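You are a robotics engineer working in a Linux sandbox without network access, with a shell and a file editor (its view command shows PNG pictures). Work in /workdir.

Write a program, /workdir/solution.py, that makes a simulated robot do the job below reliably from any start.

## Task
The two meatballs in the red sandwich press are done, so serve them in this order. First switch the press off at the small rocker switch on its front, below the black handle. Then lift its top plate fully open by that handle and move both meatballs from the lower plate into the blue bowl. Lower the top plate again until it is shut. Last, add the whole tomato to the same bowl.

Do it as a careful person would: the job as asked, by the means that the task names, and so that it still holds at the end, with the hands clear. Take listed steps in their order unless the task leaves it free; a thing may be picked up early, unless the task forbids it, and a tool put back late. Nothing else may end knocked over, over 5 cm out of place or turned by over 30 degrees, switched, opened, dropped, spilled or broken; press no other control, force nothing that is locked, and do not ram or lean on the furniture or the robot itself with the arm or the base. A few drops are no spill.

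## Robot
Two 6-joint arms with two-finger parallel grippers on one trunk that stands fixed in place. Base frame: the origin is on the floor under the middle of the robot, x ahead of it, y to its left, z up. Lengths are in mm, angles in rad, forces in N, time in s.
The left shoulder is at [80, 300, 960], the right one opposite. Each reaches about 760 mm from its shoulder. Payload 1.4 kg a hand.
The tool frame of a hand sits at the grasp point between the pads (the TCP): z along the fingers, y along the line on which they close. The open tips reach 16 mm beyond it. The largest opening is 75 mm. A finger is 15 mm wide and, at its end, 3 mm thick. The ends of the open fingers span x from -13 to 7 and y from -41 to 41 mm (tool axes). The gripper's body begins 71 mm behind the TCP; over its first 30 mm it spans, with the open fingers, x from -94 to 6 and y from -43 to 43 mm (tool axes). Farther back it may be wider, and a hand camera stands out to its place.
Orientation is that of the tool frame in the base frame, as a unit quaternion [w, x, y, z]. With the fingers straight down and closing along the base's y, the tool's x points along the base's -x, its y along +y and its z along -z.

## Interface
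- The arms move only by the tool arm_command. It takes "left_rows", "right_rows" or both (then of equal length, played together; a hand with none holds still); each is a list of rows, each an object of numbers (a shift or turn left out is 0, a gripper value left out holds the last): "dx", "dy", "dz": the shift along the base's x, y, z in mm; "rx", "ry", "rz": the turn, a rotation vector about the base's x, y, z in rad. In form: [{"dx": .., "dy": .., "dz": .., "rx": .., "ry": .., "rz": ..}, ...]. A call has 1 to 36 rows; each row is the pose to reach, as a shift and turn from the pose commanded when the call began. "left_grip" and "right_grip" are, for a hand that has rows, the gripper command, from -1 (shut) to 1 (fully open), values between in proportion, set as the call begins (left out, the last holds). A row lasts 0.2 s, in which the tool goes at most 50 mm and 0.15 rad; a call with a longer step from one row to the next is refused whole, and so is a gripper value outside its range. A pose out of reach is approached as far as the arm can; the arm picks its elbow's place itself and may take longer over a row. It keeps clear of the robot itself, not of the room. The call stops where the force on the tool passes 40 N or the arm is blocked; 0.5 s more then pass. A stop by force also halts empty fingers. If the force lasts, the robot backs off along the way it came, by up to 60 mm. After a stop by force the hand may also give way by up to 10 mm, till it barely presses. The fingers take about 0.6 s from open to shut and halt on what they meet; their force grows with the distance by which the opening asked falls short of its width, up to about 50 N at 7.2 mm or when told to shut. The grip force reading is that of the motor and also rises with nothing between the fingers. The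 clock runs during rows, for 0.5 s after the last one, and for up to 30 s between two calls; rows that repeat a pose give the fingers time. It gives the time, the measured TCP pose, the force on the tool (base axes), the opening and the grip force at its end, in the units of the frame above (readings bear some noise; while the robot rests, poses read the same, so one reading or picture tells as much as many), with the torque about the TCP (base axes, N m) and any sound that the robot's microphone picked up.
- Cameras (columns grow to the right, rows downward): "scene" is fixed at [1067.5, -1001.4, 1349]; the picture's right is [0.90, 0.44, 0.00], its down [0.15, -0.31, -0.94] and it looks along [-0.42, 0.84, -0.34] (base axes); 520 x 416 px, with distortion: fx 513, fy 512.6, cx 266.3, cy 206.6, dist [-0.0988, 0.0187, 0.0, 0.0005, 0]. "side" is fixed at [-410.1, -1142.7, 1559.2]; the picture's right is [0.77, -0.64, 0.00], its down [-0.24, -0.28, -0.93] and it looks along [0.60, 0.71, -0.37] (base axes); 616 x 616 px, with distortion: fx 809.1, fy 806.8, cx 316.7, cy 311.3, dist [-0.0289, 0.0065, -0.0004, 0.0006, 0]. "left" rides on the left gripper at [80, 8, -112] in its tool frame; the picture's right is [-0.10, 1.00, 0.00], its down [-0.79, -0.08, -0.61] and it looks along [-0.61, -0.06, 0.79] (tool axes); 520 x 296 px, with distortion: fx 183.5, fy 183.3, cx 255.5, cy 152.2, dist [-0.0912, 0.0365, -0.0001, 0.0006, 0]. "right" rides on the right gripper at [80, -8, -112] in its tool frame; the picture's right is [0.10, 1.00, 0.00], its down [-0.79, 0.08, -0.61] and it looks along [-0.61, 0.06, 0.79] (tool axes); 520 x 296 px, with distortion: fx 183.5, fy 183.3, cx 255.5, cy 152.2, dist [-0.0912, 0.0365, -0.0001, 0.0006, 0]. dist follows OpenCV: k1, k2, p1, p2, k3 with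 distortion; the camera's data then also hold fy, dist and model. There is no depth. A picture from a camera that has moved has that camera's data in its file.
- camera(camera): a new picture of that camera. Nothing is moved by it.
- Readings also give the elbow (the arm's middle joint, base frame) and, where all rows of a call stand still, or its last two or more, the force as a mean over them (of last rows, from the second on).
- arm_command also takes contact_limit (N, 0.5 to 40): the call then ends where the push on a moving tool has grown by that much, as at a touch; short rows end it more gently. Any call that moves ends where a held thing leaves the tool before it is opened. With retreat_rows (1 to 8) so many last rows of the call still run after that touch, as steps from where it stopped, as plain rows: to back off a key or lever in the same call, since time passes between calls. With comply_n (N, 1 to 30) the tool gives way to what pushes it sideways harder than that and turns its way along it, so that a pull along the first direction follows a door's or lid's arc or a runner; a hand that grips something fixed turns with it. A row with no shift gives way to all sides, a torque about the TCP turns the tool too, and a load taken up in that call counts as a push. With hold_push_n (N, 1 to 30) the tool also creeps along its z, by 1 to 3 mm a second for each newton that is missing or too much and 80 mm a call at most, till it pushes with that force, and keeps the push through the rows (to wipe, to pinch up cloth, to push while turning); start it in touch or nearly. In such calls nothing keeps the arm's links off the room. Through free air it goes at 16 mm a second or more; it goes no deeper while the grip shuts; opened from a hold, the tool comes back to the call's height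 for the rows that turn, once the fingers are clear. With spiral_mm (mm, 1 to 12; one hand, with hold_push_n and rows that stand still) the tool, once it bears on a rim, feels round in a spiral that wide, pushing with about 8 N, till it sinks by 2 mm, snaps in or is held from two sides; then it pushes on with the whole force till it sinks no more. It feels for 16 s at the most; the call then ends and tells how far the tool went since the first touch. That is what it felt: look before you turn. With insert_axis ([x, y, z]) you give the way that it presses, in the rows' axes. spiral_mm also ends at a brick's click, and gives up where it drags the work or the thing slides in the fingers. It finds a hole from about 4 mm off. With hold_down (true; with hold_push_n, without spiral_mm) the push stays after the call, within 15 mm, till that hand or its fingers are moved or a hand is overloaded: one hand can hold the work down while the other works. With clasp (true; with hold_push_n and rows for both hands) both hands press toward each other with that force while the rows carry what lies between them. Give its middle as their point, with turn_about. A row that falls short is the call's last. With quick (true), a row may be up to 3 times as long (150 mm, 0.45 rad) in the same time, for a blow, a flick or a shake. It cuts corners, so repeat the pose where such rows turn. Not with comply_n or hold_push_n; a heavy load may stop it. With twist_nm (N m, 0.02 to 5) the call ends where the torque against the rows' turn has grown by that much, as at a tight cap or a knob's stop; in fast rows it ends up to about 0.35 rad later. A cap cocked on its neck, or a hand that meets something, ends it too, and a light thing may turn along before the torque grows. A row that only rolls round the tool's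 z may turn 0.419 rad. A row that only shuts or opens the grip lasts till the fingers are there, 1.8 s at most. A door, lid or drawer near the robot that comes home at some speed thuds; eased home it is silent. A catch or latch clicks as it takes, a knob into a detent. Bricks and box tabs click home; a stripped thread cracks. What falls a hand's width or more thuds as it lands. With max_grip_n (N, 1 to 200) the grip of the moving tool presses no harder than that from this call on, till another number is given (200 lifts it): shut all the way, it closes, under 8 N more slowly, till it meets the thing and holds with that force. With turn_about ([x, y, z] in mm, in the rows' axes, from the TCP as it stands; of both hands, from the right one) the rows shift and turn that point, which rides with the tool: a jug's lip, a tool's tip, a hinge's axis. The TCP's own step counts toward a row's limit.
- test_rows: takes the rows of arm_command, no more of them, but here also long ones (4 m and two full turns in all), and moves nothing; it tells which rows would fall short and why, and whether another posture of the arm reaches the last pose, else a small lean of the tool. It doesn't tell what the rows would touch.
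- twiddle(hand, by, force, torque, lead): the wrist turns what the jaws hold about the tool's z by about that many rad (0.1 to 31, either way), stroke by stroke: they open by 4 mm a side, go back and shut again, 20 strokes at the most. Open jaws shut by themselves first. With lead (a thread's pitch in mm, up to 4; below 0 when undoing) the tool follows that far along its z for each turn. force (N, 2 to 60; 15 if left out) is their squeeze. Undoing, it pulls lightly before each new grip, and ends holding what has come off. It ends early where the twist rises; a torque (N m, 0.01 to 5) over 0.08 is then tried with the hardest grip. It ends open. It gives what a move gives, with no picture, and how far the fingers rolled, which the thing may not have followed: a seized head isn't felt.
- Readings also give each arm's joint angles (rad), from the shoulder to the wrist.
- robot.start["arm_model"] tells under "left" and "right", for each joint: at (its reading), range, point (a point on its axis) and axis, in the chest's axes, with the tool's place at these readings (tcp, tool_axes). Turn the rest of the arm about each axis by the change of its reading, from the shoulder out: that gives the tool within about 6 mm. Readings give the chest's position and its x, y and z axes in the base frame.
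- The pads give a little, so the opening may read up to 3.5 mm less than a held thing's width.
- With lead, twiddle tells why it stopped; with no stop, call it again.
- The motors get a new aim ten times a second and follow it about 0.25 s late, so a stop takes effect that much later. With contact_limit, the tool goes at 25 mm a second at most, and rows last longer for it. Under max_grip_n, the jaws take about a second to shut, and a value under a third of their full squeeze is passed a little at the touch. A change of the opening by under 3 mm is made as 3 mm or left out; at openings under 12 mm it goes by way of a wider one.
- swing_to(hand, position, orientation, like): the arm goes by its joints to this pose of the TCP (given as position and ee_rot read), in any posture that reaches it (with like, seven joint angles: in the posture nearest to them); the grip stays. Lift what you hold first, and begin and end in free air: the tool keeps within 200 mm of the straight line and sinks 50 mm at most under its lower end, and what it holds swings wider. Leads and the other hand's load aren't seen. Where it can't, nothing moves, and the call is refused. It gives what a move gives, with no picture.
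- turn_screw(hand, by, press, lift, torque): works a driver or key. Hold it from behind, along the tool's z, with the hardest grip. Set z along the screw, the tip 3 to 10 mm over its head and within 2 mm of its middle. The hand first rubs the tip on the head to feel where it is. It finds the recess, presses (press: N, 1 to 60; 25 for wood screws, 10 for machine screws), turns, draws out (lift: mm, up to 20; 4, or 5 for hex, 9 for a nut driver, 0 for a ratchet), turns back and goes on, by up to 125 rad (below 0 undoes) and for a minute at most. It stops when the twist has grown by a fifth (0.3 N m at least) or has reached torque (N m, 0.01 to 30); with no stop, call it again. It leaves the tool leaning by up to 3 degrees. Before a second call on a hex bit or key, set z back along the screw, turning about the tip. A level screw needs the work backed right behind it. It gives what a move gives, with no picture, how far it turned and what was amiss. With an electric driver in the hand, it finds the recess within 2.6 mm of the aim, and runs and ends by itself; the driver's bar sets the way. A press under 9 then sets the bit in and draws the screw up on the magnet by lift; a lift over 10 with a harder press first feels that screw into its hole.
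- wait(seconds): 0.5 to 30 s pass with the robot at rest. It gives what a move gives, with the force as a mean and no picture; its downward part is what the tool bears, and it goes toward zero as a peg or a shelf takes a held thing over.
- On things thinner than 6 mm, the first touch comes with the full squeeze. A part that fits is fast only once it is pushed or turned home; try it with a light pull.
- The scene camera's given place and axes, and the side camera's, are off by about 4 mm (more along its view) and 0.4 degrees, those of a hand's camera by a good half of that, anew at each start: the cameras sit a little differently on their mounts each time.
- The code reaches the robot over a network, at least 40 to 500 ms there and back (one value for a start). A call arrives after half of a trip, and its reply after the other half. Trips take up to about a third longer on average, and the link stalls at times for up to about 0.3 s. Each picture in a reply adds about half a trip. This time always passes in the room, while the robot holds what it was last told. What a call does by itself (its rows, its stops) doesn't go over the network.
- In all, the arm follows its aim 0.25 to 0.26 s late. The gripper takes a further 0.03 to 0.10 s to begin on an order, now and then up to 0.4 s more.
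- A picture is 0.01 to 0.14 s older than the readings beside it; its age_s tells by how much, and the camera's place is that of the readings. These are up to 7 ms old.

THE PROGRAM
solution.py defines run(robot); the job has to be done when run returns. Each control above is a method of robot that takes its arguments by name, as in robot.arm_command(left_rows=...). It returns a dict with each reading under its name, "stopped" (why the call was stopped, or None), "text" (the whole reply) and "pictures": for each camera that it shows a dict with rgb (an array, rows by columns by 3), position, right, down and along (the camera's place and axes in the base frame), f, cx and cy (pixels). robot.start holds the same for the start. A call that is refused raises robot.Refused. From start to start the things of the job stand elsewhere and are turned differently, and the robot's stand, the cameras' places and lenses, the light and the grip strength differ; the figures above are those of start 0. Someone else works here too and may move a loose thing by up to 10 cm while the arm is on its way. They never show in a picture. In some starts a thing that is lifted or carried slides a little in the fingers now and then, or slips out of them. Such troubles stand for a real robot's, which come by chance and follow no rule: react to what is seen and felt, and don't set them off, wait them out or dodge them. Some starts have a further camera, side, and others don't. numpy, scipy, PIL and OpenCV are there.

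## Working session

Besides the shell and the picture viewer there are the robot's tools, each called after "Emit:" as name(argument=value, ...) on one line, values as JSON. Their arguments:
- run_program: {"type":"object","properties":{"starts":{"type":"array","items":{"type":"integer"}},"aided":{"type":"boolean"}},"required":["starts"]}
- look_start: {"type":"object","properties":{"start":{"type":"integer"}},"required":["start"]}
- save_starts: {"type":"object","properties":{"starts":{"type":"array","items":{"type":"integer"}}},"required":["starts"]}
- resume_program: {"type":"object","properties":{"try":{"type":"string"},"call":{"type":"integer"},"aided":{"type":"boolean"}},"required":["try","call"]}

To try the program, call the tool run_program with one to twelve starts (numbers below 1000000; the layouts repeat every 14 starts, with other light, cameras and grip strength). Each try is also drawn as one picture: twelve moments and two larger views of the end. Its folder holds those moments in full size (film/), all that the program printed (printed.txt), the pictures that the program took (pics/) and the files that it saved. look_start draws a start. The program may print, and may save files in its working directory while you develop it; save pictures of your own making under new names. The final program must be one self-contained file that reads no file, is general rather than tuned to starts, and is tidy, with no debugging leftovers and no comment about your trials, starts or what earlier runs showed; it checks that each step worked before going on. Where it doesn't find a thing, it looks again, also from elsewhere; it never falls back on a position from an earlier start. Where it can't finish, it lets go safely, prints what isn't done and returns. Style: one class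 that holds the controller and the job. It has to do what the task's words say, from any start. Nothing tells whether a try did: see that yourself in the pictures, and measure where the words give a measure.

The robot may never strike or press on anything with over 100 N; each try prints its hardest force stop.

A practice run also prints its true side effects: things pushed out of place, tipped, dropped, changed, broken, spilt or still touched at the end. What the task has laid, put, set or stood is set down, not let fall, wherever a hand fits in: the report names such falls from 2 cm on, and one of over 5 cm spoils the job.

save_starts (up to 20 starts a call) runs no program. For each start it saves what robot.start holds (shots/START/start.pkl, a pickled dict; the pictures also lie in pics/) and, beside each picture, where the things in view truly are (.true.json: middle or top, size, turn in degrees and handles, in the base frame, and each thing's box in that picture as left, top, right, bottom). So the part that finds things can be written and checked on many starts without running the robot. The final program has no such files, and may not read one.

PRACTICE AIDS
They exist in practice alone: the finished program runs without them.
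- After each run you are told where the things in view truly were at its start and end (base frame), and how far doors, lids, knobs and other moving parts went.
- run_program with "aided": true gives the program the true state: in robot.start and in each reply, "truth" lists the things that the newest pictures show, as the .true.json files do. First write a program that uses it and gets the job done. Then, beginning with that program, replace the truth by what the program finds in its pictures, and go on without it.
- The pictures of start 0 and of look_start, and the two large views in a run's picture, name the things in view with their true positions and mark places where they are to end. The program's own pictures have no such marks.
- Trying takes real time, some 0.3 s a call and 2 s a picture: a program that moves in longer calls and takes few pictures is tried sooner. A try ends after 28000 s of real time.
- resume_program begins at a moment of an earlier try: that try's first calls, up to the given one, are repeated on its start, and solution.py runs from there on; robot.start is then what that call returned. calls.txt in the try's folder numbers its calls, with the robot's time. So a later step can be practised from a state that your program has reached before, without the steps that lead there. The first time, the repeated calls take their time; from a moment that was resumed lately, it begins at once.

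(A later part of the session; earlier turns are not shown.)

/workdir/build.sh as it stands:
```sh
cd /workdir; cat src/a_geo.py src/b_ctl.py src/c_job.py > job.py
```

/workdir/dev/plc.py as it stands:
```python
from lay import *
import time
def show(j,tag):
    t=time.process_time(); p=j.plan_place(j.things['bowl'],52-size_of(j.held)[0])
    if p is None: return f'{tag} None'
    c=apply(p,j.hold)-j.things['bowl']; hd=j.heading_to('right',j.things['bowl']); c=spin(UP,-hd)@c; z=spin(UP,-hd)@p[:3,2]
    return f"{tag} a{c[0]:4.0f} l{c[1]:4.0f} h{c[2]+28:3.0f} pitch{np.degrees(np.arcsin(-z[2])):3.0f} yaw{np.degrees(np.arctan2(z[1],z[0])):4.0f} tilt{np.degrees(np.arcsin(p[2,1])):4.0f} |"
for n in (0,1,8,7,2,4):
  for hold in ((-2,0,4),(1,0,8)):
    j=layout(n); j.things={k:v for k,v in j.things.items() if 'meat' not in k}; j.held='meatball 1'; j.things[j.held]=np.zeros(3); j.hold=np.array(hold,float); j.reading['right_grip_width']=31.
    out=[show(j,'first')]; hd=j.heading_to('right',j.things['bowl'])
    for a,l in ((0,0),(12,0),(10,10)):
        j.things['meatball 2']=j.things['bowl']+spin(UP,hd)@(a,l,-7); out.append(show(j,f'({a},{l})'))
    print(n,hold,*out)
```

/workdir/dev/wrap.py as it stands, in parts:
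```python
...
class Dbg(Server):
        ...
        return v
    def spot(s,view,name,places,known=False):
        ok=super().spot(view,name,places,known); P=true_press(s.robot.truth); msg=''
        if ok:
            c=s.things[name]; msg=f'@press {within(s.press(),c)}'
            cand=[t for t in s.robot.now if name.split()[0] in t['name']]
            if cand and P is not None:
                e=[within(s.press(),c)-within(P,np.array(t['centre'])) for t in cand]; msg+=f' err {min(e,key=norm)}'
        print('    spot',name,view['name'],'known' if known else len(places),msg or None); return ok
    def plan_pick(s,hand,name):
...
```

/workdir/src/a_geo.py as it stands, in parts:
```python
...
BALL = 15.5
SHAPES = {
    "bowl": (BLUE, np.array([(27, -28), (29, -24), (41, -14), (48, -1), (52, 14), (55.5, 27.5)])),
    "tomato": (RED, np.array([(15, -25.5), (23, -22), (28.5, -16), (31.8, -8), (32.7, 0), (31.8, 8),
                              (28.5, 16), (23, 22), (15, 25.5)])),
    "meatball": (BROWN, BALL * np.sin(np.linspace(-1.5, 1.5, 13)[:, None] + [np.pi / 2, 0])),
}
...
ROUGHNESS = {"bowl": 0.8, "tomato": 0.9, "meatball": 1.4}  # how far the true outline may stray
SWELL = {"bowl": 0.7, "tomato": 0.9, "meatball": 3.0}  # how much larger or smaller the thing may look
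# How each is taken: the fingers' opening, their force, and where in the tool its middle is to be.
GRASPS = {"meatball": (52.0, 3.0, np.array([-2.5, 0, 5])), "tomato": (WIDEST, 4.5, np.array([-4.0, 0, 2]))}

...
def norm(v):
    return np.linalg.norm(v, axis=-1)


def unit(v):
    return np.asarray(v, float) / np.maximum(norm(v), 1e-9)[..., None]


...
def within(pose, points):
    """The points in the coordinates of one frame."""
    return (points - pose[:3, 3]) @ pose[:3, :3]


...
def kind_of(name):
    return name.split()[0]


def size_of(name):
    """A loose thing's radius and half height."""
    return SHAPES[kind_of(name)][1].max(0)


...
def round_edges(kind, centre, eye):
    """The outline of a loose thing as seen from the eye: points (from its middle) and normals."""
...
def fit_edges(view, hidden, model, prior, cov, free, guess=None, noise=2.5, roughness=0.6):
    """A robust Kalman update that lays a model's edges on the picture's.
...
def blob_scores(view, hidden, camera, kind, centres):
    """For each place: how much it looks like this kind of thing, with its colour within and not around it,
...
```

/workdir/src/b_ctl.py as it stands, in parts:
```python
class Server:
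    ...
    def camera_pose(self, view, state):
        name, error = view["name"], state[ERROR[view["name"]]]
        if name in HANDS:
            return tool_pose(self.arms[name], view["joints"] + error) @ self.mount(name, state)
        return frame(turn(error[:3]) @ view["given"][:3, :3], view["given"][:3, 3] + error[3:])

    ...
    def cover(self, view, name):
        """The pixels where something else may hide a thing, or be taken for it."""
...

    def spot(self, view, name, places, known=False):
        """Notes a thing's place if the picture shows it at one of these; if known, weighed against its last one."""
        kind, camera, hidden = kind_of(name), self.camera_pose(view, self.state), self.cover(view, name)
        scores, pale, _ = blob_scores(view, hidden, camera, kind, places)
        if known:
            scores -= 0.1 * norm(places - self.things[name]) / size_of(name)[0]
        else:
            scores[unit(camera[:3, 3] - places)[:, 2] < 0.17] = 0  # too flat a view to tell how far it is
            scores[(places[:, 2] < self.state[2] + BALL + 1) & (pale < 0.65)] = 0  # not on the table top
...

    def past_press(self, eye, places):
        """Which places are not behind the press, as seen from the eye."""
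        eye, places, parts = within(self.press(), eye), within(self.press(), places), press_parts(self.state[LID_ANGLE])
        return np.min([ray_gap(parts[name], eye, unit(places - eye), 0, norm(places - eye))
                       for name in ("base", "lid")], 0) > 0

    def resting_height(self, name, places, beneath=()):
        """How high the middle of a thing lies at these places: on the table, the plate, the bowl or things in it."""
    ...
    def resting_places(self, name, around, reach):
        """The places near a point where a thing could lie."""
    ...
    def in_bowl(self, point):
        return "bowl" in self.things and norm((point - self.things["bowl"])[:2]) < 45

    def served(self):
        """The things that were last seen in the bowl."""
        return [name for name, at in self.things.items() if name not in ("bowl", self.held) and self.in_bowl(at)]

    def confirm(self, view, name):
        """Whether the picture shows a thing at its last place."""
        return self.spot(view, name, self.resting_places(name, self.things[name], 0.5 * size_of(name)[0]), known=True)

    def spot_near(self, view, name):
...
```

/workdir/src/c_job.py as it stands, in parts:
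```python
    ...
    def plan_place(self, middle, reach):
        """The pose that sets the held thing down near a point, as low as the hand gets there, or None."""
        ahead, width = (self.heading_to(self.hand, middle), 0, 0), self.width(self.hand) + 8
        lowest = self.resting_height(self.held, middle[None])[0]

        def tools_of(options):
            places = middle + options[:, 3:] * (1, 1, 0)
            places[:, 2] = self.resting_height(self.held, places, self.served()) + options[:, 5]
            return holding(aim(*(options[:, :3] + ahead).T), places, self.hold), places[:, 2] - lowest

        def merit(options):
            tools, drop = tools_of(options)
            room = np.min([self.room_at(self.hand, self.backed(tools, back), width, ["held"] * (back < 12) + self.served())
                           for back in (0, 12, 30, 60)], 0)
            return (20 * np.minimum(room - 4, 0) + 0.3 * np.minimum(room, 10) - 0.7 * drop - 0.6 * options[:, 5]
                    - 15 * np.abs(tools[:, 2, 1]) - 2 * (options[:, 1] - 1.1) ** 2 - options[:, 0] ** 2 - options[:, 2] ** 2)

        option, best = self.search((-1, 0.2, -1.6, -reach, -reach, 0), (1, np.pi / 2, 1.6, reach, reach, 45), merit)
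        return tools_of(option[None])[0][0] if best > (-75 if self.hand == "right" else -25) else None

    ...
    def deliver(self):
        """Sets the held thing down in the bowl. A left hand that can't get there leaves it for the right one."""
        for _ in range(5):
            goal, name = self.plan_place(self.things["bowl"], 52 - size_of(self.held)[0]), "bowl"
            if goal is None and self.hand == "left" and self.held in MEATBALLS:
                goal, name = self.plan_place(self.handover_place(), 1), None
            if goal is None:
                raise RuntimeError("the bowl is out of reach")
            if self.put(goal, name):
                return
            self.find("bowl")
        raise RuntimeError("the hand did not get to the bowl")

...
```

```bash
cd /workdir; python - <<'E'
p='src/b_ctl.py'; s=open(p).read()
old=s[s.index("    def spot(self"):s.index("    def past_press(")]
new='''    def measure(self, view, name, place, spread):
        """Notes a thing's place if the picture has its outline and colour near a place with this covariance."""
        kind, camera, hidden = kind_of(name), self.camera_pose(view, self.state), self.cover(view, name)

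        def model(state):
            points, normals = round_edges(kind, state[:3], camera[:3, 3])
            return (np.full(len(points), SHAPES[kind][0]),
                    lambda other, out: within(camera, other[:3] + points + (other[3] + out) * normals))

        cov = np.diag([0, 0, 5 if name != "bowl" and self.in_bowl(place) else 1.5, SWELL[kind]]) ** 2
        cov[:2, :2] = spread
        state, cov, matches, share = fit_edges(view, hidden, model, np.append(place, 0), cov, range(4),
                                               roughness=ROUGHNESS[kind])
        place = state[:3]
        self.dbg = state[3], matches, share
        if matches < 12 or share < 0.45 or state[3] < -3 or blob_scores(view, hidden, camera, kind, place[None])[0] < 0.35:
            return False
        for content in self.served() if name == "bowl" else ():
            self.things[content] = self.things[content] + place - self.things[name]
        self.things[name] = place
        self.spreads[name] = cov[:2, :2] + np.eye(2) * (1 + 0.008 * norm(place - camera[:3, 3])) ** 2
        return True

    def spot(self, view, name, places):
        """Notes a thing's place if the picture shows it at one of these."""
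        camera = self.camera_pose(view, self.state)
        scores, pale, _ = blob_scores(view, self.cover(view, name), camera, kind_of(name), places)
        scores[unit(camera[:3, 3] - places)[:, 2] < 0.17] = 0  # too flat a view to tell how far it is
        scores[(places[:, 2] < self.state[2] + BALL + 1) & (pale < 0.65)] = 0  # not on the table top
        scores -= 0.3 * sum(norm(places - mistake) < 30 for mistake in self.mistakes)
        places, scores = places[scores > 0.55], scores[scores > 0.55]
        scores *= self.past_press(camera[:3, 3], places)
        if not scores.any():
            return False
        best = places[(scores > scores.max() - 0.07) & (norm(places - places[scores.argmax()]) < size_of(name)[0])]
        return self.measure(view, name, best.mean(0), 64 * np.eye(2))

'''
s=s.replace(old,new)
s=s.replace('''        return self.spot(view, name, self.resting_places(name, self.things[name], 0.5 * size_of(name)[0]), known=True)
''','''        place = self.things[name].copy()
        if name not in self.served():
            place[2] = self.resting_height(name, place[None])[0]
        return self.measure(view, name, place, self.spreads[name])
''')
open(p,'w').write(s)
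p='src/c_job.py'; s=open(p).read()
s=s.replace('''            places = middle + options[:, 3:] * (1, 1, 0)
''','''            places = middle + options[:, 3:] * (1, 1, 0) / np.maximum(norm(options[:, 3:5]) / reach, 1)[:, None]
''')
s=s.replace("52 - size_of(self.held)[0]","47 - size_of(self.held)[0]")
s=s.replace("-reach, -reach, 0), (1, np.pi / 2","-reach, -reach, 1), (1, np.pi / 2")
open(p,'w').write(s)
p='src/a_geo.py'; s=open(p).read()
s=s.replace("np.array([-2.5, 0, 5])","np.array([-1.0, 0, 6.5])")
open(p,'w').write(s)
p='dev/wrap.py'; s=open(p).read()
s=s.replace('''    def spot(s,view,name,places,known=False):
        ok=super().spot(view,name,places,known); P''','''    def spot(s,view,name,places):
        s.dbg=None; s.how='spot'; ok=super().spot(view,name,places); s.how=''
        if s.dbg is None: print('    spot',name,view['name'],len(places),'nothing')
        return ok
    def gone(s,view,name):
        r=super().gone(view,name)
        if r: print('    GONE',name)
        return r
    def measure(s,view,name,place,spread):
        ok=super().measure(view,name,place,spread); P''')
s=s.replace('''print('    spot',name,view['name'],'known' if known else len(places),msg or None); return ok''','''print('   ',getattr(s,'how','') or 'confirm',name,view['name'],msg or 'FAILED',f'r{s.dbg[0]:+.1f} {s.dbg[1]} {s.dbg[2]:.2f}'); return ok''')
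open(p,'w').write(s)
E
sed -i 's/52-size_of/47-size_of/; s/((-2,0,4),(1,0,8))/((-1,0,6),)/' dev/plc.py; sh build.sh; cd dev; python plc.py;  python ovb.py bowl 008_start0:{69,75,102,108} 008_start8:{73,89,165,171,187}; python trk.py 008_start0 008_start8 | cut -c8-
```

```text
0 (-1, 0, 6) first a  -4 l  -1 h 49 pitch 28 yaw  -1 tilt  -0 | (0,0) a -10 l  -1 h 51 pitch 30 yaw   4 tilt   0 | (12,0) a  -4 l   0 h 49 pitch 28 yaw  -3 tilt   0 | (10,10) a   1 l  -0 h 50 pitch 26 yaw   3 tilt  -0 |
1 (-1, 0, 6) first a  -4 l   1 h 48 pitch 29 yaw  -2 tilt  -0 | (0,0) a   8 l   1 h 52 pitch 24 yaw   2 tilt  -0 | (12,0) a  -4 l   1 h 48 pitch 29 yaw   1 tilt  -0 | (10,10) a  -4 l   1 h 48 pitch 29 yaw  -3 tilt   0 |
8 (-1, 0, 6) first a  10 l   1 h 39 pitch 32 yaw   0 tilt   0 | (0,0) a  24 l   4 h 42 pitch 27 yaw  -1 tilt  -0 | (12,0) a  -9 l  -1 h 45 pitch 38 yaw  -0 tilt  -0 | (10,10) a  19 l -12 h 42 pitch 28 yaw -11 tilt  -2 |
7 (-1, 0, 6) first a  23 l  -1 h 30 pitch 34 yaw  -4 tilt   0 | (0,0) a  25 l  -7 h 39 pitch 30 yaw -16 tilt   0 | (12,0) a -11 l  -0 h 43 pitch 44 yaw   1 tilt  -0 | (10,10) a  14 l -16 h 39 pitch 33 yaw -23 tilt  -1 |
2 (-1, 0, 6) first a   3 l  -0 h 25 pitch 50 yaw  -8 tilt   0 | (0,0) a  26 l  -0 h 39 pitch 30 yaw  -0 tilt   0 | (12,0) a -15 l   0 h 38 pitch 54 yaw  -1 tilt   0 | (10,10) a   3 l -17 h 36 pitch 46 yaw -28 tilt   0 |
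4 (-1, 0, 6) first a   5 l  -0 h 24 pitch 73 yaw  -3 tilt   0 | (0,0) a -24 l -11 h 37 pitch 74 yaw  20 tilt  -1 | (12,0) a -16 l   2 h 27 pitch 75 yaw  -5 tilt   0 | (10,10) a -12 l  -8 h 27 pitch 71 yaw  24 tilt  -1 |
008_start0:69 [array([0.86]), array([0.81]), array([1.])] 12 29 True [ 3. -4.  4.]
008_start0:75 [array([0.85]), array([0.75]), array([0.88])] 5 14 False [0. 0. 0.]
008_start0:102 [array([0.87]), array([0.81]), array([1.])] 25 29 True [ 0. -4.  1.]
008_start0:108 [array([0.71]), array([0.56]), array([0.94])] 27 28 True [-0.  2. -0.]
008_start8:73 [array([0.92]), array([0.75]), array([0.82])] 7 14 False [0. 0. 0.]
008_start8:89 [array([0.79]), array([0.31]), array([0.71])] 21 26 True [-1.  1.  0.]
008_start8:165 [array([1.]), array([0.81]), array([1.])] 24 31 True [ 1. -1.  0.]
008_start8:171 [array([0.77]), array([0.56]), array([1.])] 27 29 True [-1. -0.  1.]
008_start8:187 [array([0.71]), array([0.56]), array([1.])] 26 26 True [-0. -0. -0.]
rt0 56  ba [ 3.  0. -1.] r-0.4 ta [ 1. -0. -1.] r-0.2 m1a [ 0.  2. -1.] r+3.4 m2a [ 1. -1. -0.] r+4.4
rt0 59  bt [-13. -13.  -0.] r+0.1 m1t [-1.  4. -0.] r+1.2 m2t [ 1.  2. -0.] r+0.4
rt0 61  m1t [-1.  3.  0.] r+0.7 m2t [ 1.  1. -1.] r+1.1
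rt0 63  m1t [-1.  3. -1.] r+1.0 m2t [ 1.  1. -1.] r+1.4
rt0 65  m1t [ 1.  4. -1.] r+0.7 m2t [ 1.  1. -1.] r+1.1
rt0 69 held bt [ 5.  2. -1.] r-0.2 m1t [-1.  3. -0.] r-1.1
rt0 71 held bt [ 4.  2. -1.] r-0.0
rt0 73 held bt [-8. -2. -0.] r-0.1
rt0 75 held bt [-8. -1. -0.] r-0.1
rt0 77 held bt [-6. -1. -1.] r+0.0
rt0 83  bt [ 3. -1. -1.] r-0.1 tt [ 3. -3. -1.] r-0.2 m1a(in) [5. 4. 1.] r-1.5
rt0 85  tt [ 1. -1. -1.] r-0.2 m1a [ 0.  0. -0.] r+3.4
rt0 88  m1t [-0.  0. -1.] r+0.5
rt0 90  m1t [-0.  0. -1.] r+0.9
rt0 92  m1t [ 0.  3. -2.] r+1.0
rt0 94  m1t [ 1.  4. -1.] r+0.3
rt0 96  m1t [ 1.  4. -1.] r+0.1
rt0 100 held bt [ 3. -0. -1.] r-0.1
rt0 102 held bt [13.  4. -1.] r-0.1
rt0 104 held bt [13.  2. -1.] r-0.1
rt0 106 held bt [11.  4. -1.] r+0.1
rt0 108 held bt [10.  4. -1.] r+0.1
rt0 114  bt [ 1.  1. -1.] r-0.5 m1a(in) [-1. -1.  1.] r-0.1 m2a(in) [3. 4. 1.] r-1.4
rt8 54  ba [ 6. -0. -2.] r-0.8 m1a [-1.  2. -0.] r+3.5 m2a [ 2.  2. -1.] r+3.7
rt8 57  m1t [-1.  2. -1.] r+1.1 m2t [ 1.  2. -1.] r-0.4
rt8 59  m1t [-2.  1. -0.] r+1.8 m2t [ 0.  2. -1.] r-0.5
rt8 61  m1t [-2.  3. -1.] r+1.6 m2t [-2.  2. -1.] r-1.3
rt8 63  m1t [-2.  2. -0.] r-0.1 m2t [-2.  4. -1.] r-0.9
rt8 65  m1t [-2.  0. -0.] r-0.3 m2t [-1.  6. -1.] r-0.7
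rt8 69 held bt [ 3. -1. -1.] r+0.1
rt8 71 held
rt8 73 held bt [ 3.  1. -1.] r-0.2
rt8 75 held
rt8 79 held bt [ 1.  0. -1.] r-0.3 ta [ 0. -1. -1.] r+0.1
rt8 81 held bt [ 1.  1. -1.] r-0.1
rt8 83 held bt [ 1.  1. -1.] r-0.0
rt8 85 held bt [ 2.  0. -1.] r-0.1
rt8 87 held bt [ 2.  1. -0.] r+0.1
rt8 89 held bt [ 1.  1. -0.] r+0.0
rt8 94  bt [ 2. -1. -1.] r-0.4 tt [ 1. -1. -0.] r-0.0 m1a(in) [5. 1. 1.] r+0.5 m2t [ 2.  3. -1.] r+0.3
rt8 96  m2t [ 2.  2. -0.] r+3.9
rt8 99  m2t [0. 4. 0.] r-0.4
rt8 101  m2t [-0.  4. -0.] r-0.7
rt8 103  m2t [ 0.  3. -0.] r-0.0
rt8 105 
rt8 109 held bt [ 1.  0. -1.] r-0.1 m1t(in) [3. 3. 0.] r+0.6
rt8 111 held bt [ 3.  2. -2.] r-0.3
rt8 113 held bt [ 3.  1. -1.] r-0.1
rt8 115 held bt [ 2.  1. -2.] r+0.1
rt8 120  bt [ 1. -2. -1.] r-0.2 tt [ 0. -3. -1.] r-0.3 m1t(in) [ 6.  8. -3.] r+1.2 m2a(in) [-2. -0.  3.] r-0.1
```

```bash
cd /workdir; python - <<'E'
p='src/b_ctl.py'; s=open(p).read()
s=s.replace('''        cov = np.diag([0, 0, 5 if name != "bowl" and self.in_bowl(place) else 1.5, SWELL[kind]]) ** 2
''','''        on_plate = kind == "meatball" and not self.in_bowl(place)
        cov = np.diag([0, 0, 1.5 if on_plate else 3.5, SWELL[kind]]) ** 2
''')
open(p,'w').write(s)
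E
sh build.sh; cd dev; python trk.py 008_start0 | cut -c8- | tail -8
```

```text
rt0 94  m1t [ 1.  4. -1.] r+0.3
rt0 96  m1t [ 1.  4. -1.] r+0.1
rt0 100 held bt [ 3.  0. -2.] r+0.1
rt0 102 held bt [ 4.  1. -5.] r-0.2
rt0 104 held bt [ 6.  1. -2.] r-0.1
rt0 106 held bt [ 6.  2. -2.] r-0.1
rt0 108 held bt [ 5.  2. -2.] r+0.1
rt0 114  bt [ 4.  3. -4.] r-0.1 m1a(in) [ 1.  1. -2.] r+0.2 m2a(in) [ 5.  5. -2.] r-1.3
```

Emit:
run_program(starts=[1,2,3,5,6,7,9,10,11,12,13,14], aided=true)

```text
start 1: the program ran to its end; ended at 266 s after 168 calls; force stops 0; side effects: meatball was let fall 3 cm into its place; picture: runs/009_start1/film.png
truly, at the start (base frame, mm): sandwich press switch middle [580.0, -48.0, 767.0], turned to 7.0 degrees (shut -7.0, open 7.0); sandwich press plate middle [614.0, 110.0, 854.0], turned to 8.6 degrees (shut 0.0, open 100.0); meatball middle [645.0, 6.0, 815.0], turned 73.0 degrees; blue rice bowl middle [779.0, -182.0, 768.0], turned -90.0 degrees; meatball middle [546.0, 136.0, 815.0], turned -87.0 degrees; tomato middle [526.0, -210.0, 766.0], turned -122.0 degrees; sandwich press middle [629.0, 121.0, 774.0], turned -55.0 degrees; sandwich press cord middle [757.0, 281.0, 775.0]
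truly, at the end (base frame, mm): sandwich press switch middle [580.0, -48.0, 768.0], turned to -7.0 degrees (shut -7.0, open 7.0); sandwich press plate middle [763.0, 214.0, 946.0], turned to 100.0 degrees (shut 0.0, open 100.0); meatball middle [777.0, -185.0, 761.0], turned 60.0 degrees; blue rice bowl middle [777.0, -182.0, 768.0], turned -88.0 degrees; meatball middle [555.0, 54.0, 814.0], turned 99.0 degrees; tomato middle [526.0, -210.0, 766.0], turned -122.0 degrees
truly, parts that move: sandwich press switch turns from -7 (shut) to 7 (open) degrees: 7 at the start, -7 to 7 on the way, -7 at the end; sandwich press plate turns from 0 (shut) to 100 (open) degrees: 8.6 at the start, 8.5 to 100 on the way, 100 at the end
[167] t=261.7 right n=8 p=[515.5  38.  885.2] F=[ 3.9  2.1 -1.9] w=41.9 f=0.1 
[168] t=265.9 right n=18 p=[ 353.  -413.3  997. ] F=[ 3.8 -1.6  0.5] w=41.9 f=0.0 
Stopped: the hand did not get to the bowl. Not done: move the meatballs into the bowl; shut the top plate; add the tomato to the bowl; take the hand clear.
 calls 169

start 2: the program ran to its end; ended at 347 s after 191 calls; force stops 0; side effects: none; picture: runs/009_start2/film.png
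truly, at the start (base frame, mm): sandwich press switch middle [480.0, 2.0, 767.0], turned to 7.0 degrees (shut -7.0, open 7.0); sandwich press plate middle [514.0, 159.0, 850.0], turned to 7.0 degrees (shut 0.0, open 100.0); meatball middle [520.0, 29.0, 815.0], turned -64.0 degrees; blue rice bowl middle [693.0, -144.0, 768.0], turned 107.0 degrees; meatball middle [465.0, 103.0, 815.0], turned 24.0 degrees; tomato middle [404.0, -74.0, 766.0], turned -90.0 degrees; sandwich press middle [529.0, 171.0, 774.0], turned -55.0 degrees; sandwich press cord middle [657.0, 331.0, 775.0]
truly, at the end (base frame, mm): sandwich press switch middle [480.0, 2.0, 768.0], turned to -7.0 degrees (shut -7.0, open 7.0); sandwich press plate middle [511.0, 157.0, 833.0], turned to -0.0 degrees (shut 0.0, open 100.0); blue rice bowl middle [688.0, -148.0, 768.0], turned 103.0 degrees; tomato middle [688.0, -153.0, 802.0], turned -113.0 degrees; sandwich press middle [529.0, 171.0, 774.0], turned -55.0 degrees; sandwich press cord middle [657.0, 331.0, 775.0]
truly, parts that move: sandwich press switch turns from -7 (shut) to 7 (open) degrees: 7 at the start, -7 to 7 on the way, -7 at the end; sandwich press plate turns from 0 (shut) to 100 (open) degrees: 7 at the start, -0 to 100 on the way, -0 at the end
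    confirm tomato right @press [356.4 -56.4  62.3] err [-0.2 -0.8  0.3] r+0.3 32 0.97
[191] t=346.5 right n=17 p=[ 351.2 -408.4 1006.3] F=[ 3.5 -0.8  1.1] w=70.7 f=0.1 
The meatballs and the tomato are in the bowl; the press is off and shut.
 calls 192

start 3: the program ran to its end; ended at 140 s after 106 calls; force stops 0; side effects: meatball on the floor; picture: runs/009_start3/film.png
truly, at the start (base frame, mm): sandwich press switch middle [530.0, 2.0, 767.0], turned to 7.0 degrees (shut -7.0, open 7.0); sandwich press plate middle [564.0, 160.0, 853.0], turned to 8.2 degrees (shut 0.0, open 100.0); meatball middle [553.0, 104.0, 815.0], turned -58.0 degrees; blue rice bowl middle [617.0, -130.0, 768.0], turned -160.0 degrees; tomato middle [367.0, -199.0, 766.0], turned 144.0 degrees; sandwich press middle [579.0, 171.0, 774.0], turned -55.0 degrees; sandwich press cord middle [707.0, 331.0, 775.0]; sandwich press plug middle [800.0, 350.0, 754.0], turned -90.0 degrees
truly, at the end (base frame, mm): sandwich press switch middle [530.0, 2.0, 768.0], turned to -7.0 degrees (shut -7.0, open 7.0); sandwich press plate middle [713.0, 264.0, 946.0], turned to 100.0 degrees (shut 0.0, open 100.0); meatball middle [553.0, 104.0, 815.0], turned -58.0 degrees; blue rice bowl middle [617.0, -130.0, 768.0], turned -160.0 degrees; tomato middle [367.0, -199.0, 766.0], turned 144.0 degrees; sandwich press middle [579.0, 171.0, 774.0], turned -55.0 degrees; sandwich press cord middle [707.0, 331.0, 775.0]
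truly, parts that move: sandwich press switch turns from -7 (shut) to 7 (open) degrees: 7 at the start, -7 to 7 on the way, -7 at the end; sandwich press plate turns from 0 (shut) to 100 (open) degrees: 8.2 at the start, 8.1 to 100 on the way, 100 at the end
RuntimeError: the meatball was not found
[106] t=139.9 right n=21 p=[ 360.4 -418.1 1002.7] F=[ 4.5 -0.3  3.4] w=74.8 f=0.1 
Stopped: the meatball was not found. Not done: move the meatballs into the bowl; shut the top plate; add the tomato to the bowl; take the hand clear.
 calls 107

start 5: the program ran to its end; ended at 176 s after 123 calls; force stops 0; side effects: none; picture: runs/009_start5/film.png
truly, at the start (base frame, mm): sandwich press switch middle [530.0, 2.0, 767.0], turned to 7.0 degrees (shut -7.0, open 7.0); sandwich press plate middle [564.0, 160.0, 853.0], turned to 8.2 degrees (shut 0.0, open 100.0); meatball middle [571.0, 51.0, 815.0], turned 142.0 degrees; blue rice bowl middle [597.0, -164.0, 768.0], turned 101.0 degrees; meatball middle [514.0, 158.0, 815.0], turned 55.0 degrees; tomato middle [424.0, -104.0, 766.0], turned -14.0 degrees; sandwich press middle [579.0, 171.0, 774.0], turned -55.0 degrees; sandwich press cord middle [707.0, 331.0, 775.0]; sandwich press plug middle [800.0, 350.0, 754.0], turned -90.0 degrees
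truly, at the end (base frame, mm): sandwich press switch middle [530.0, 2.0, 767.0], turned to 7.0 degrees (shut -7.0, open 7.0); sandwich press plate middle [564.0, 160.0, 852.0], turned to 8.1 degrees (shut 0.0, open 100.0); meatball middle [571.0, 51.0, 815.0], turned 142.0 degrees; blue rice bowl middle [597.0, -164.0, 768.0], turned 101.0 degrees; meatball middle [513.0, 157.0, 815.0], turned 55.0 degrees; tomato middle [424.0, -104.0, 766.0], turned -14.0 degrees; sandwich press middle [579.0, 171.0, 774.0], turned -55.0 degrees; sandwich press cord middle [707.0, 331.0, 775.0]; sandwich press plug middle [800.0, 350.0, 754.0], turned -90.0 degrees
truly, parts that move: sandwich press switch turns from -7 (shut) to 7 (open) degrees: 7 at the start, 6.8 to 7 on the way, 7 at the end; sandwich press plate turns from 0 (shut) to 100 (open) degrees: 8.2 at the start, 8 to 8.2 on the way, 8.1 at the end
RuntimeError: the lamp of the press is still lit
[123] t=175.9 right n=16 p=[ 349.4 -415.1 1000.1] F=[-1.2  0.7 -3.1] w=0.0 f=9.5 
Stopped: the lamp of the press is still lit. Not done: switch the press off; open the top plate; move the meatballs into the bowl; shut the top plate; add the tomato to the bowl; take the hand clear.
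 calls 124

start 6: the program ran to its end; ended at 279 s after 175 calls; force stops 0; side effects: none; picture: runs/009_start6/film.png
truly, at the start (base frame, mm): sandwich press switch middle [530.0, -48.0, 767.0], turned to 7.0 degrees (shut -7.0, open 7.0); sandwich press plate middle [564.0, 110.0, 852.0], turned to 7.8 degrees (shut 0.0, open 100.0); meatball middle [560.0, 13.0, 815.0], turned -151.0 degrees; blue rice bowl middle [641.0, -169.0, 768.0], turned 133.0 degrees; tomato middle [497.0, -248.0, 766.0], turned 7.0 degrees; sandwich press middle [579.0, 121.0, 774.0], turned -55.0 degrees; sandwich press cord middle [707.0, 281.0, 775.0]; sandwich press plug middle [800.0, 300.0, 754.0], turned -90.0 degrees
truly, at the end (base frame, mm): sandwich press switch middle [530.0, -48.0, 768.0], turned to -7.0 degrees (shut -7.0, open 7.0); sandwich press plate middle [561.0, 107.0, 833.0], turned to -0.0 degrees (shut 0.0, open 100.0); meatball middle [654.0, -156.0, 761.0], turned -179.0 degrees; blue rice bowl middle [641.0, -169.0, 768.0], turned 133.0 degrees; tomato middle [627.0, -161.0, 795.0], turned -21.0 degrees; sandwich press middle [579.0, 121.0, 774.0], turned -55.0 degrees; sandwich press cord middle [707.0, 281.0, 775.0]
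truly, parts that move: sandwich press switch turns from -7 (shut) to 7 (open) degrees: 7 at the start, -7 to 7 on the way, -7 at the end; sandwich press plate turns from 0 (shut) to 100 (open) degrees: 7.8 at the start, -0 to 100 on the way, -0 at the end
    confirm tomato right @press [ 259.7 -122.1   57.8] err [1.2 0.3 2.8] r+0.3 24 0.92
[175] t=279.1 right n=20 p=[ 344.6 -407.3  993.1] F=[3.9 0.3 2.5] w=71.8 f=0.1 
The meatballs and the tomato are in the bowl; the press is off and shut.
 calls 176

start 7: the program ran to its end; ended at 355 s after 197 calls; force stops 1, the hardest at 40 N; side effects: none; picture: runs/009_start7/film.png
truly, at the start (base frame, mm): sandwich press switch middle [580.0, -48.0, 767.0], turned to 7.0 degrees (shut -7.0, open 7.0); sandwich press plate middle [614.0, 110.0, 852.0], turned to 7.9 degrees (shut 0.0, open 100.0); meatball middle [582.0, 28.0, 815.0], turned 28.0 degrees; blue rice bowl middle [735.0, -181.0, 768.0], turned -106.0 degrees; meatball middle [523.0, 156.0, 815.0], turned 37.0 degrees; tomato middle [547.0, -218.0, 766.0], turned -4.0 degrees; sandwich press middle [629.0, 121.0, 774.0], turned -55.0 degrees; sandwich press cord middle [757.0, 281.0, 775.0]
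truly, at the end (base frame, mm): sandwich press switch middle [580.0, -48.0, 768.0], turned to -7.0 degrees (shut -7.0, open 7.0); sandwich press plate middle [611.0, 107.0, 833.0], turned to -0.0 degrees (shut 0.0, open 100.0); blue rice bowl middle [735.0, -182.0, 768.0], turned -107.0 degrees; meatball middle [738.0, -165.0, 761.0], turned 46.0 degrees; tomato middle [749.0, -190.0, 797.0], turned 11.0 degrees
truly, parts that move: sandwich press switch turns from -7 (shut) to 7 (open) degrees: 7 at the start, -7 to 7 on the way, -7 at the end; sandwich press plate turns from 0 (shut) to 100 (open) degrees: 7.9 at the start, -0 to 100 on the way, -0 at the end
    confirm tomato right @press [323.8 -82.8  57.1] err [ 0.2 -2.7  0.1] r+0.2 23 0.96
[197] t=355.2 right n=25 p=[ 358.  -411.6  995.4] F=[ 4.9 -2.   3.2] w=70.7 f=0.0 
The meatballs and the tomato are in the bowl; the press is off and shut.
 calls 198

start 9: the program ran to its end; ended at 329 s after 169 calls; force stops 0; side effects: none; picture: runs/009_start9/film.png
truly, at the start (base frame, mm): sandwich press switch middle [580.0, -48.0, 767.0], turned to 7.0 degrees (shut -7.0, open 7.0); sandwich press plate middle [614.0, 110.0, 853.0], turned to 8.5 degrees (shut 0.0, open 100.0); meatball middle [582.0, 94.0, 815.0], turned -128.0 degrees; blue rice bowl middle [752.0, -162.0, 768.0], turned 81.0 degrees; meatball middle [497.0, 152.0, 815.0], turned -90.0 degrees; tomato middle [581.0, -199.0, 766.0], turned 29.0 degrees; sandwich press middle [629.0, 121.0, 774.0], turned -55.0 degrees; sandwich press cord middle [757.0, 281.0, 775.0]
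truly, at the end (base frame, mm): sandwich press switch middle [580.0, -48.0, 768.0], turned to -7.0 degrees (shut -7.0, open 7.0); sandwich press plate middle [611.0, 107.0, 833.0], turned to -0.0 degrees (shut 0.0, open 100.0); meatball middle [743.0, -175.0, 759.0], turned -38.0 degrees; blue rice bowl middle [752.0, -162.0, 768.0], turned 81.0 degrees; meatball middle [767.0, -150.0, 761.0], turned 35.0 degrees; tomato middle [768.0, -168.0, 801.0], turned 26.0 degrees
truly, parts that move: sandwich press switch turns from -7 (shut) to 7 (open) degrees: 7 at the start, -7 to 7 on the way, -7 at the end; sandwich press plate turns from 0 (shut) to 100 (open) degrees: 8.5 at the start, -0 to 100 on the way, -0 at the end
    spot tomato right @press [315.8 -52.5  61.4] err [-0.7 -0.6  0.4] r+0.3 30 0.97
[169] t=328.7 right n=23 p=[ 348.3 -410.5  997. ] F=[ 4.3 -0.1  1.8] w=71.6 f=0.1 
The meatballs and the tomato are in the bowl; the press is off and shut.
 calls 170

start 10: the program ran to its end; ended at 332 s after 178 calls; force stops 0; side effects: meatball was let fall 2 cm into its place; picture: runs/009_start10/film.png
truly, at the start (base frame, mm): sandwich press switch middle [530.0, 2.0, 767.0], turned to 7.0 degrees (shut -7.0, open 7.0); sandwich press plate middle [564.0, 159.0, 850.0], turned to 7.0 degrees (shut 0.0, open 100.0); meatball middle [542.0, 57.0, 815.0], turned -13.0 degrees; blue rice bowl middle [673.0, -156.0, 768.0], turned 155.0 degrees; meatball middle [493.0, 139.0, 815.0], turned 107.0 degrees; tomato middle [546.0, -168.0, 766.0], turned -169.0 degrees; sandwich press middle [579.0, 171.0, 774.0], turned -55.0 degrees; sandwich press cord middle [707.0, 331.0, 775.0]; sandwich press plug middle [800.0, 350.0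, 754.0], turned -90.0 degrees
truly, at the end (base frame, mm): sandwich press switch middle [530.0, 2.0, 768.0], turned to -7.0 degrees (shut -7.0, open 7.0); sandwich press plate middle [560.0, 157.0, 833.0], turned to -0.0 degrees (shut 0.0, open 100.0); meatball middle [749.0, -145.0, 760.0], turned -103.0 degrees; blue rice bowl middle [759.0, -130.0, 768.0], turned 152.0 degrees; tomato middle [774.0, -135.0, 803.0], turned -173.0 degrees; sandwich press middle [579.0, 171.0, 774.0], turned -55.0 degrees; sandwich press cord middle [707.0, 331.0, 775.0]
truly, parts that move: sandwich press switch turns from -7 (shut) to 7 (open) degrees: 7 at the start, -7 to 7 on the way, -7 at the end; sandwich press plate turns from 0 (shut) to 100 (open) degrees: 7 at the start, -0 to 100 on the way, -0 at the end
    confirm tomato right @press [361.5 -14.2  61.6] err [-1.   1.6 -1.4] r+0.1 38 1.00
[178] t=331.5 right n=26 p=[ 353.9 -404.2  997.8] F=[ 3.  -1.4  2.2] w=70.8 f=0.3 
The meatballs and the tomato are in the bowl; the press is off and shut.
 calls 179

start 11: the program ran to its end; ended at 302 s after 179 calls; force stops 0; side effects: none; picture: runs/009_start11/film.png
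truly, at the start (base frame, mm): sandwich press switch middle [580.0, -48.0, 767.0], turned to 7.0 degrees (shut -7.0, open 7.0); sandwich press plate middle [614.0, 110.0, 853.0], turned to 8.4 degrees (shut 0.0, open 100.0); meatball middle [627.0, 2.0, 815.0], turned -92.0 degrees; blue rice bowl middle [670.0, -226.0, 768.0], turned -70.0 degrees; meatball middle [606.0, 57.0, 815.0], turned 29.0 degrees; tomato middle [486.0, -134.0, 766.0], turned 160.0 degrees; sandwich press middle [629.0, 121.0, 774.0], turned -55.0 degrees; sandwich press cord middle [757.0, 281.0, 775.0]
truly, at the end (base frame, mm): sandwich press switch middle [580.0, -48.0, 768.0], turned to -7.0 degrees (shut -7.0, open 7.0); sandwich press plate middle [611.0, 107.0, 833.0], turned to -0.0 degrees (shut 0.0, open 100.0); meatball middle [652.0, -218.0, 761.0], turned -115.0 degrees; blue rice bowl middle [670.0, -226.0, 768.0], turned -70.0 degrees; meatball middle [674.0, -244.0, 762.0], turned -70.0 degrees; tomato middle [684.0, -219.0, 795.0], turned 163.0 degrees
truly, parts that move: sandwich press switch turns from -7 (shut) to 7 (open) degrees: 7 at the start, -7 to 7 on the way, -7 at the end; sandwich press plate turns from 0 (shut) to 100 (open) degrees: 8.4 at the start, -0 to 100 on the way, -0 at the end
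    confirm tomato right @press [ 310.8 -157.1   68. ] err [ 0.7 -7.2 13. ] r+0.6 26 0.93
[179] t=302.3 right n=23 p=[ 351.5 -411.6  984.4] F=[ 2.8 -0.1  1.8] w=70.7 f=0.1 
The meatballs and the tomato are in the bowl; the press is off and shut.
 calls 180

start 12: the program ran to its end; ended at 274 s after 171 calls; force stops 0; side effects: none; picture: runs/009_start12/film.png
truly, at the start (base frame, mm): sandwich press switch middle [580.0, 2.0, 767.0], turned to 7.0 degrees (shut -7.0, open 7.0); sandwich press plate middle [614.0, 160.0, 853.0], turned to 8.3 degrees (shut 0.0, open 100.0); meatball middle [611.0, 79.0, 815.0], turned -119.0 degrees; blue rice bowl middle [766.0, -128.0, 768.0], turned 16.0 degrees; meatball middle [563.0, 164.0, 815.0], turned 39.0 degrees; tomato middle [524.0, -116.0, 766.0], turned -89.0 degrees; sandwich press middle [629.0, 171.0, 774.0], turned -55.0 degrees; sandwich press cord middle [757.0, 331.0, 775.0]
truly, at the end (base frame, mm): sandwich press switch middle [580.0, 2.0, 768.0], turned to -7.0 degrees (shut -7.0, open 7.0); sandwich press plate middle [610.0, 157.0, 833.0], turned to -0.0 degrees (shut 0.0, open 100.0); blue rice bowl middle [766.0, -128.0, 768.0], turned 16.0 degrees; meatball middle [760.0, -111.0, 759.0], turned 88.0 degrees; tomato middle [785.0, -122.0, 799.0], turned -80.0 degrees; sandwich press middle [629.0, 171.0, 774.0], turned -55.0 degrees
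truly, parts that move: sandwich press switch turns from -7 (shut) to 7 (open) degrees: 7 at the start, -7 to 7 on the way, -7 at the end; sandwich press plate turns from 0 (shut) to 100 (open) degrees: 8.3 at the start, -0 to 100 on the way, -0 at the end
    confirm tomato right @press [331.7 -43.8  65.6] err [ 2.2 -3.5  6.6] r-0.1 33 1.00
[171] t=274.3 right n=25 p=[ 355.3 -416.2 1000.6] F=[ 3.9 -1.4  1.9] w=69.8 f=0.2 
The meatballs and the tomato are in the bowl; the press is off and shut.
 calls 172

start 13: the program ran to its end; ended at 377 s after 237 calls; force stops 0; side effects: meatball was let fall 3 cm into its place; meatball was let fall 3 cm into its place; picture: runs/009_start13/film.png
truly, at the start (base frame, mm): sandwich press switch middle [580.0, -48.0, 767.0], turned to 7.0 degrees (shut -7.0, open 7.0); sandwich press plate middle [614.0, 110.0, 853.0], turned to 8.2 degrees (shut 0.0, open 100.0); meatball middle [593.0, 10.0, 815.0], turned 132.0 degrees; blue rice bowl middle [775.0, -200.0, 768.0], turned 178.0 degrees; meatball middle [563.0, 109.0, 815.0], turned 43.0 degrees; tomato middle [504.0, -192.0, 766.0], turned 62.0 degrees; sandwich press middle [629.0, 121.0, 774.0], turned -55.0 degrees; sandwich press cord middle [757.0, 281.0, 775.0]
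truly, at the end (base frame, mm): sandwich press switch middle [580.0, -48.0, 768.0], turned to -7.0 degrees (shut -7.0, open 7.0); sandwich press plate middle [611.0, 107.0, 833.0], turned to -0.0 degrees (shut 0.0, open 100.0); meatball middle [784.0, -200.0, 759.0], turned -171.0 degrees; blue rice bowl middle [767.0, -201.0, 768.0], turned 180.0 degrees; meatball middle [752.0, -199.0, 760.0], turned 11.0 degrees; tomato middle [503.0, -190.0, 766.0], turned 58.0 degrees
truly, parts that move: sandwich press switch turns from -7 (shut) to 7 (open) degrees: 7 at the start, -7 to 7 on the way, -7 at the end; sandwich press plate turns from 0 (shut) to 100 (open) degrees: 8.2 at the start, -0 to 100 on the way, -0 at the end
[236] t=373.6 right n=8 p=[ 485.  -195.1  823.3] F=[ 0.3  0.2 -2.9] w=70.2 f=0.0 
[237] t=376.4 right n=11 p=[ 359.1 -417.3  993.5] F=[ 1.1  0.7 -1.4] w=70.2 f=0.0 
Stopped: the hand did not get to the bowl. Not done: add the tomato to the bowl; take the hand clear.
 calls 238

start 14: the program ran to its end; ended at 380 s after 229 calls; force stops 0; side effects: meatball was let fall 3 cm into its place; picture: runs/009_start14/film.png
truly, at the start (base frame, mm): sandwich press switch middle [580.0, 2.0, 767.0], turned to 7.0 degrees (shut -7.0, open 7.0); sandwich press plate middle [614.0, 160.0, 851.0], turned to 7.4 degrees (shut 0.0, open 100.0); meatball middle [617.0, 51.0, 815.0], turned 79.0 degrees; blue rice bowl middle [768.0, -121.0, 768.0], turned 94.0 degrees; meatball middle [562.0, 111.0, 815.0], turned -88.0 degrees; tomato middle [504.0, -86.0, 766.0], turned 19.0 degrees; sandwich press middle [629.0, 171.0, 774.0], turned -55.0 degrees; sandwich press cord middle [757.0, 331.0, 775.0]
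truly, at the end (base frame, mm): sandwich press switch middle [580.0, 2.0, 768.0], turned to -7.0 degrees (shut -7.0, open 7.0); sandwich press plate middle [611.0, 157.0, 833.0], turned to -0.0 degrees (shut 0.0, open 100.0); blue rice bowl middle [768.0, -121.0, 768.0], turned 92.0 degrees; meatball middle [783.0, -132.0, 761.0], turned -134.0 degrees; tomato middle [748.0, -129.0, 797.0], turned -75.0 degrees; sandwich press middle [629.0, 171.0, 774.0], turned -55.0 degrees
truly, parts that move: sandwich press switch turns from -7 (shut) to 7 (open) degrees: 7 at the start, -7 to 7 on the way, -7 at the end; sandwich press plate turns from 0 (shut) to 100 (open) degrees: 7.4 at the start, -0 to 100 on the way, -0 at the end
    spot tomato right @press [317.1 -82.5  74.9] err [ 3.1 -7.9 17.9] r-0.1 13 0.57
[229] t=379.8 right n=24 p=[ 356.7 -413.   996. ] F=[ 6.4 -1.2  1.7] w=75.0 f=0.0 
The meatballs and the tomato are in the bowl; the press is off and shut.
 calls 230
```

```bash
cd /workdir/dev; python summ.py 009 2>&1 | cut -c1-150
```

```text
== 009_start1 calls 169 side Stopped: the hand did not get to the bowl. Not done: move the meatballs into the bowl; shut the top plate; add
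   [85] release meatball 2 rel bowl [-7. -5.] h 47 pitch 30 hold [-2.  0.  4.] true [-1. -2.  4.]
   [166] release meatball 2 rel bowl [-219.  244.] h 90 pitch 22 hold [-1.  0.  3.] true [-10.  -1.   9.]
   plans 2 8 switch 1 unaligned 0 bowl [ 779. -182.  768.]
== 009_start2 calls 192 side The meatballs and the tomato are in the bowl; the press is off and shut.
   [77] bowl moved [-2. -4.  0.] tilt 0
   [88] release meatball 2 rel bowl [ 7. -1.] h 29 pitch 48 hold [-4.  0.  4.] true [-2. -1.  0.]
   [115] bowl moved [-3.  0.  0.] tilt 0
   [129] release meatball 2 rel bowl [22.  7.] h 34 pitch 46 hold [-1. -0.  7.] true [-10.   1.   3.]
   [185] release tomato rel bowl [-1. -3.] h 63 pitch 53 hold [-6. -0.  5.] true [-7.  0.  4.]
   plans 3 5 switch 1 unaligned 5 bowl [ 688. -148.  768.]
== 009_start3 calls 107 side Stopped: the meatball was not found. Not done: move the meatballs into the bowl; shut the top plate; add the t
   [45] heard thud
   plans 0 0 switch 1 unaligned 0 bowl [ 617. -130.  768.]
== 009_start5 calls 124 side Stopped: the lamp of the press is still lit. Not done: switch the press off; open the top plate; move the meat
   plans 0 0 switch 6 unaligned 0 bowl [ 597. -164.  768.]
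== 009_start6 calls 176 side The meatballs and the tomato are in the bowl; the press is off and shut.
   [79] release meatball 2 rel bowl [-4. -1.] h 34 pitch 63 hold [-2. -0.  5.] true [-1. -1. -3.]
   [107] release meatball 2 rel bowl [-23.  -8.] h 44 pitch 66 hold [1. 0. 9.] true [-4. -1.  5.]
   [163] release tomato rel bowl [-9.  7.] h 60 pitch 61 hold [-3. -0.  1.] true [-2.  1. -2.]
   plans 3 3 switch 1 unaligned 3 bowl [ 641. -169.  768.]
== 009_start7 calls 198 side The meatballs and the tomato are in the bowl; the press is off and shut.
   [75] release meatball 2 rel bowl [26.  0.] h 34 pitch 38 hold [ 2. -0.  7.] true [-11.  -0.   8.]
   [103] release meatball 1 rel bowl [19. 14.] h 41 pitch 35 hold [-1. -0.  8.] true [-7. -2.  9.]
   [159] STOP stopped in row 2 (right hand): the force on the tool passed its limit at 40 N (the readings are from after the stop); the commanded pose
   [189] release tomato rel bowl [-6. -8.] h 62 pitch 44 hold [-3. -0.  1.] true [-1. -4. -5.]
   plans 3 5 switch 1 unaligned 6 bowl [ 735. -181.  768.]
== 009_start9 calls 170 side The meatballs and the tomato are in the bowl; the press is off and shut.
   [76] release meatball 2 rel bowl [16. -5.] h 41 pitch 28 hold [ 3. -0.  9.] true [ 2. -1.  5.]
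   [107] release meatball 2 rel bowl [15.  2.] h 48 pitch 30 hold [-4. -0. 11.] true [-9. -1.  8.]
   [163] release tomato rel bowl [3. 1.] h 67 pitch 34 hold [-0.  0.  5.] true [-3. -1.  2.]
   [164] tomato moved [ 6. -6. -2.] tilt 29
   plans 3 3 switch 1 unaligned 0 bowl [ 752. -162.  768.]
== 009_start10 calls 179 side The meatballs and the tomato are in the bowl; the press is off and shut.
   [11] bowl moved [84. 28.  0.] tilt 0
   [74] release meatball 2 rel bowl [ 7. -2.] h 48 pitch 30 hold [-2. -0.  6.] true [-5. -2.  2.]
   [100] release meatball 2 rel bowl [8. 3.] h 43 pitch 29 hold [ 2. -0.  7.] true [-1. -1.  1.]
   [172] bowl moved [ 2. -2.  0.] tilt 0
   [172] release tomato rel bowl [12.  1.] h 69 pitch 27 hold [-13.   0.  -1.] true [-12.   4.  -5.]
   plans 3 4 switch 1 unaligned 5 bowl [ 759. -130.  768.]
== 009_start11 calls 180 side The meatballs and the tomato are in the bowl; the press is off and shut.
   [79] release meatball 2 rel bowl [0. 2.] h 25 pitch 58 hold [-2.  0.  2.] true [0. 3. 8.]
   [107] release meatball 2 rel bowl [ 15. -21.] h 45 pitch 38 hold [-1. -0.  7.] true [-5.  3.  5.]
   [157] tomato moved [-1.  3.  0.] tilt 1
   [167] release tomato rel bowl [0. 3.] h 65 pitch 58 hold [-6. -0.  1.] true [-2.  2. -0.]
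   plans 3 3 switch 1 unaligned 4 bowl [ 670. -226.  768.]
== 009_start12 calls 172 side The meatballs and the tomato are in the bowl; the press is off and shut.
   [78] release meatball 2 rel bowl [ 6. -2.] h 49 pitch 26 hold [3. 0. 5.] true [2. 0. 3.]
   [106] release meatball 2 rel bowl [12.  7.] h 51 pitch 27 hold [-1. -0.  6.] true [-9. -1.  6.]
   [165] release tomato rel bowl [14.  6.] h 61 pitch 21 hold [-4. -0.  3.] true [6. 0. 4.]
   plans 3 3 switch 1 unaligned 0 bowl [ 766. -128.  768.]
== 009_start13 calls 238 side Stopped: the hand did not get to the bowl. Not done: add the tomato to the bowl; take the hand clear.
   [75] release meatball 2 rel bowl [5. 2.] h 47 pitch 28 hold [-1.  0.  6.] true [-1. -3. -0.]
   [124] release meatball 2 rel bowl [-2. -2.] h 49 pitch 33 hold [-2. -0.  7.] true [-7. -1. -0.]
   [189] bowl moved [-4. -1.  0.] tilt 0
   [209] bowl moved [-4.  0.  0.] tilt 0
   [235] release tomato rel bowl [-265.   11.] h 26 pitch 68 hold [-4.  0.  2.] true [ 1. -0.  8.]
   plans 3 10 switch 1 unaligned 4 bowl [ 767. -201.  768.]
== 009_start14 calls 230 side The meatballs and the tomato are in the bowl; the press is off and shut.
   [85] release meatball 2 rel bowl [-4.  1.] h 48 pitch 31 hold [-4.  0.  5.] true [-1. -1.  3.]
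   [153] release meatball 2 rel bowl [ 3. -9.] h 50 pitch 29 hold [-4. -0.  5.] true [-1. -1.  1.]
   [211] STOP stopped in row 8 (right hand): the held thing left the tool; the commanded pose is now the measured one
   [221] release tomato rel bowl [-18. -10.] h 57 pitch 23 hold [-3. -0.  8.] true [ 36.  -9. -15.]
   [222] tomato moved [-2.  2.  0.] tilt 119
   plans 3 8 switch 1 unaligned 1 bowl [ 768. -121.  768.]
```

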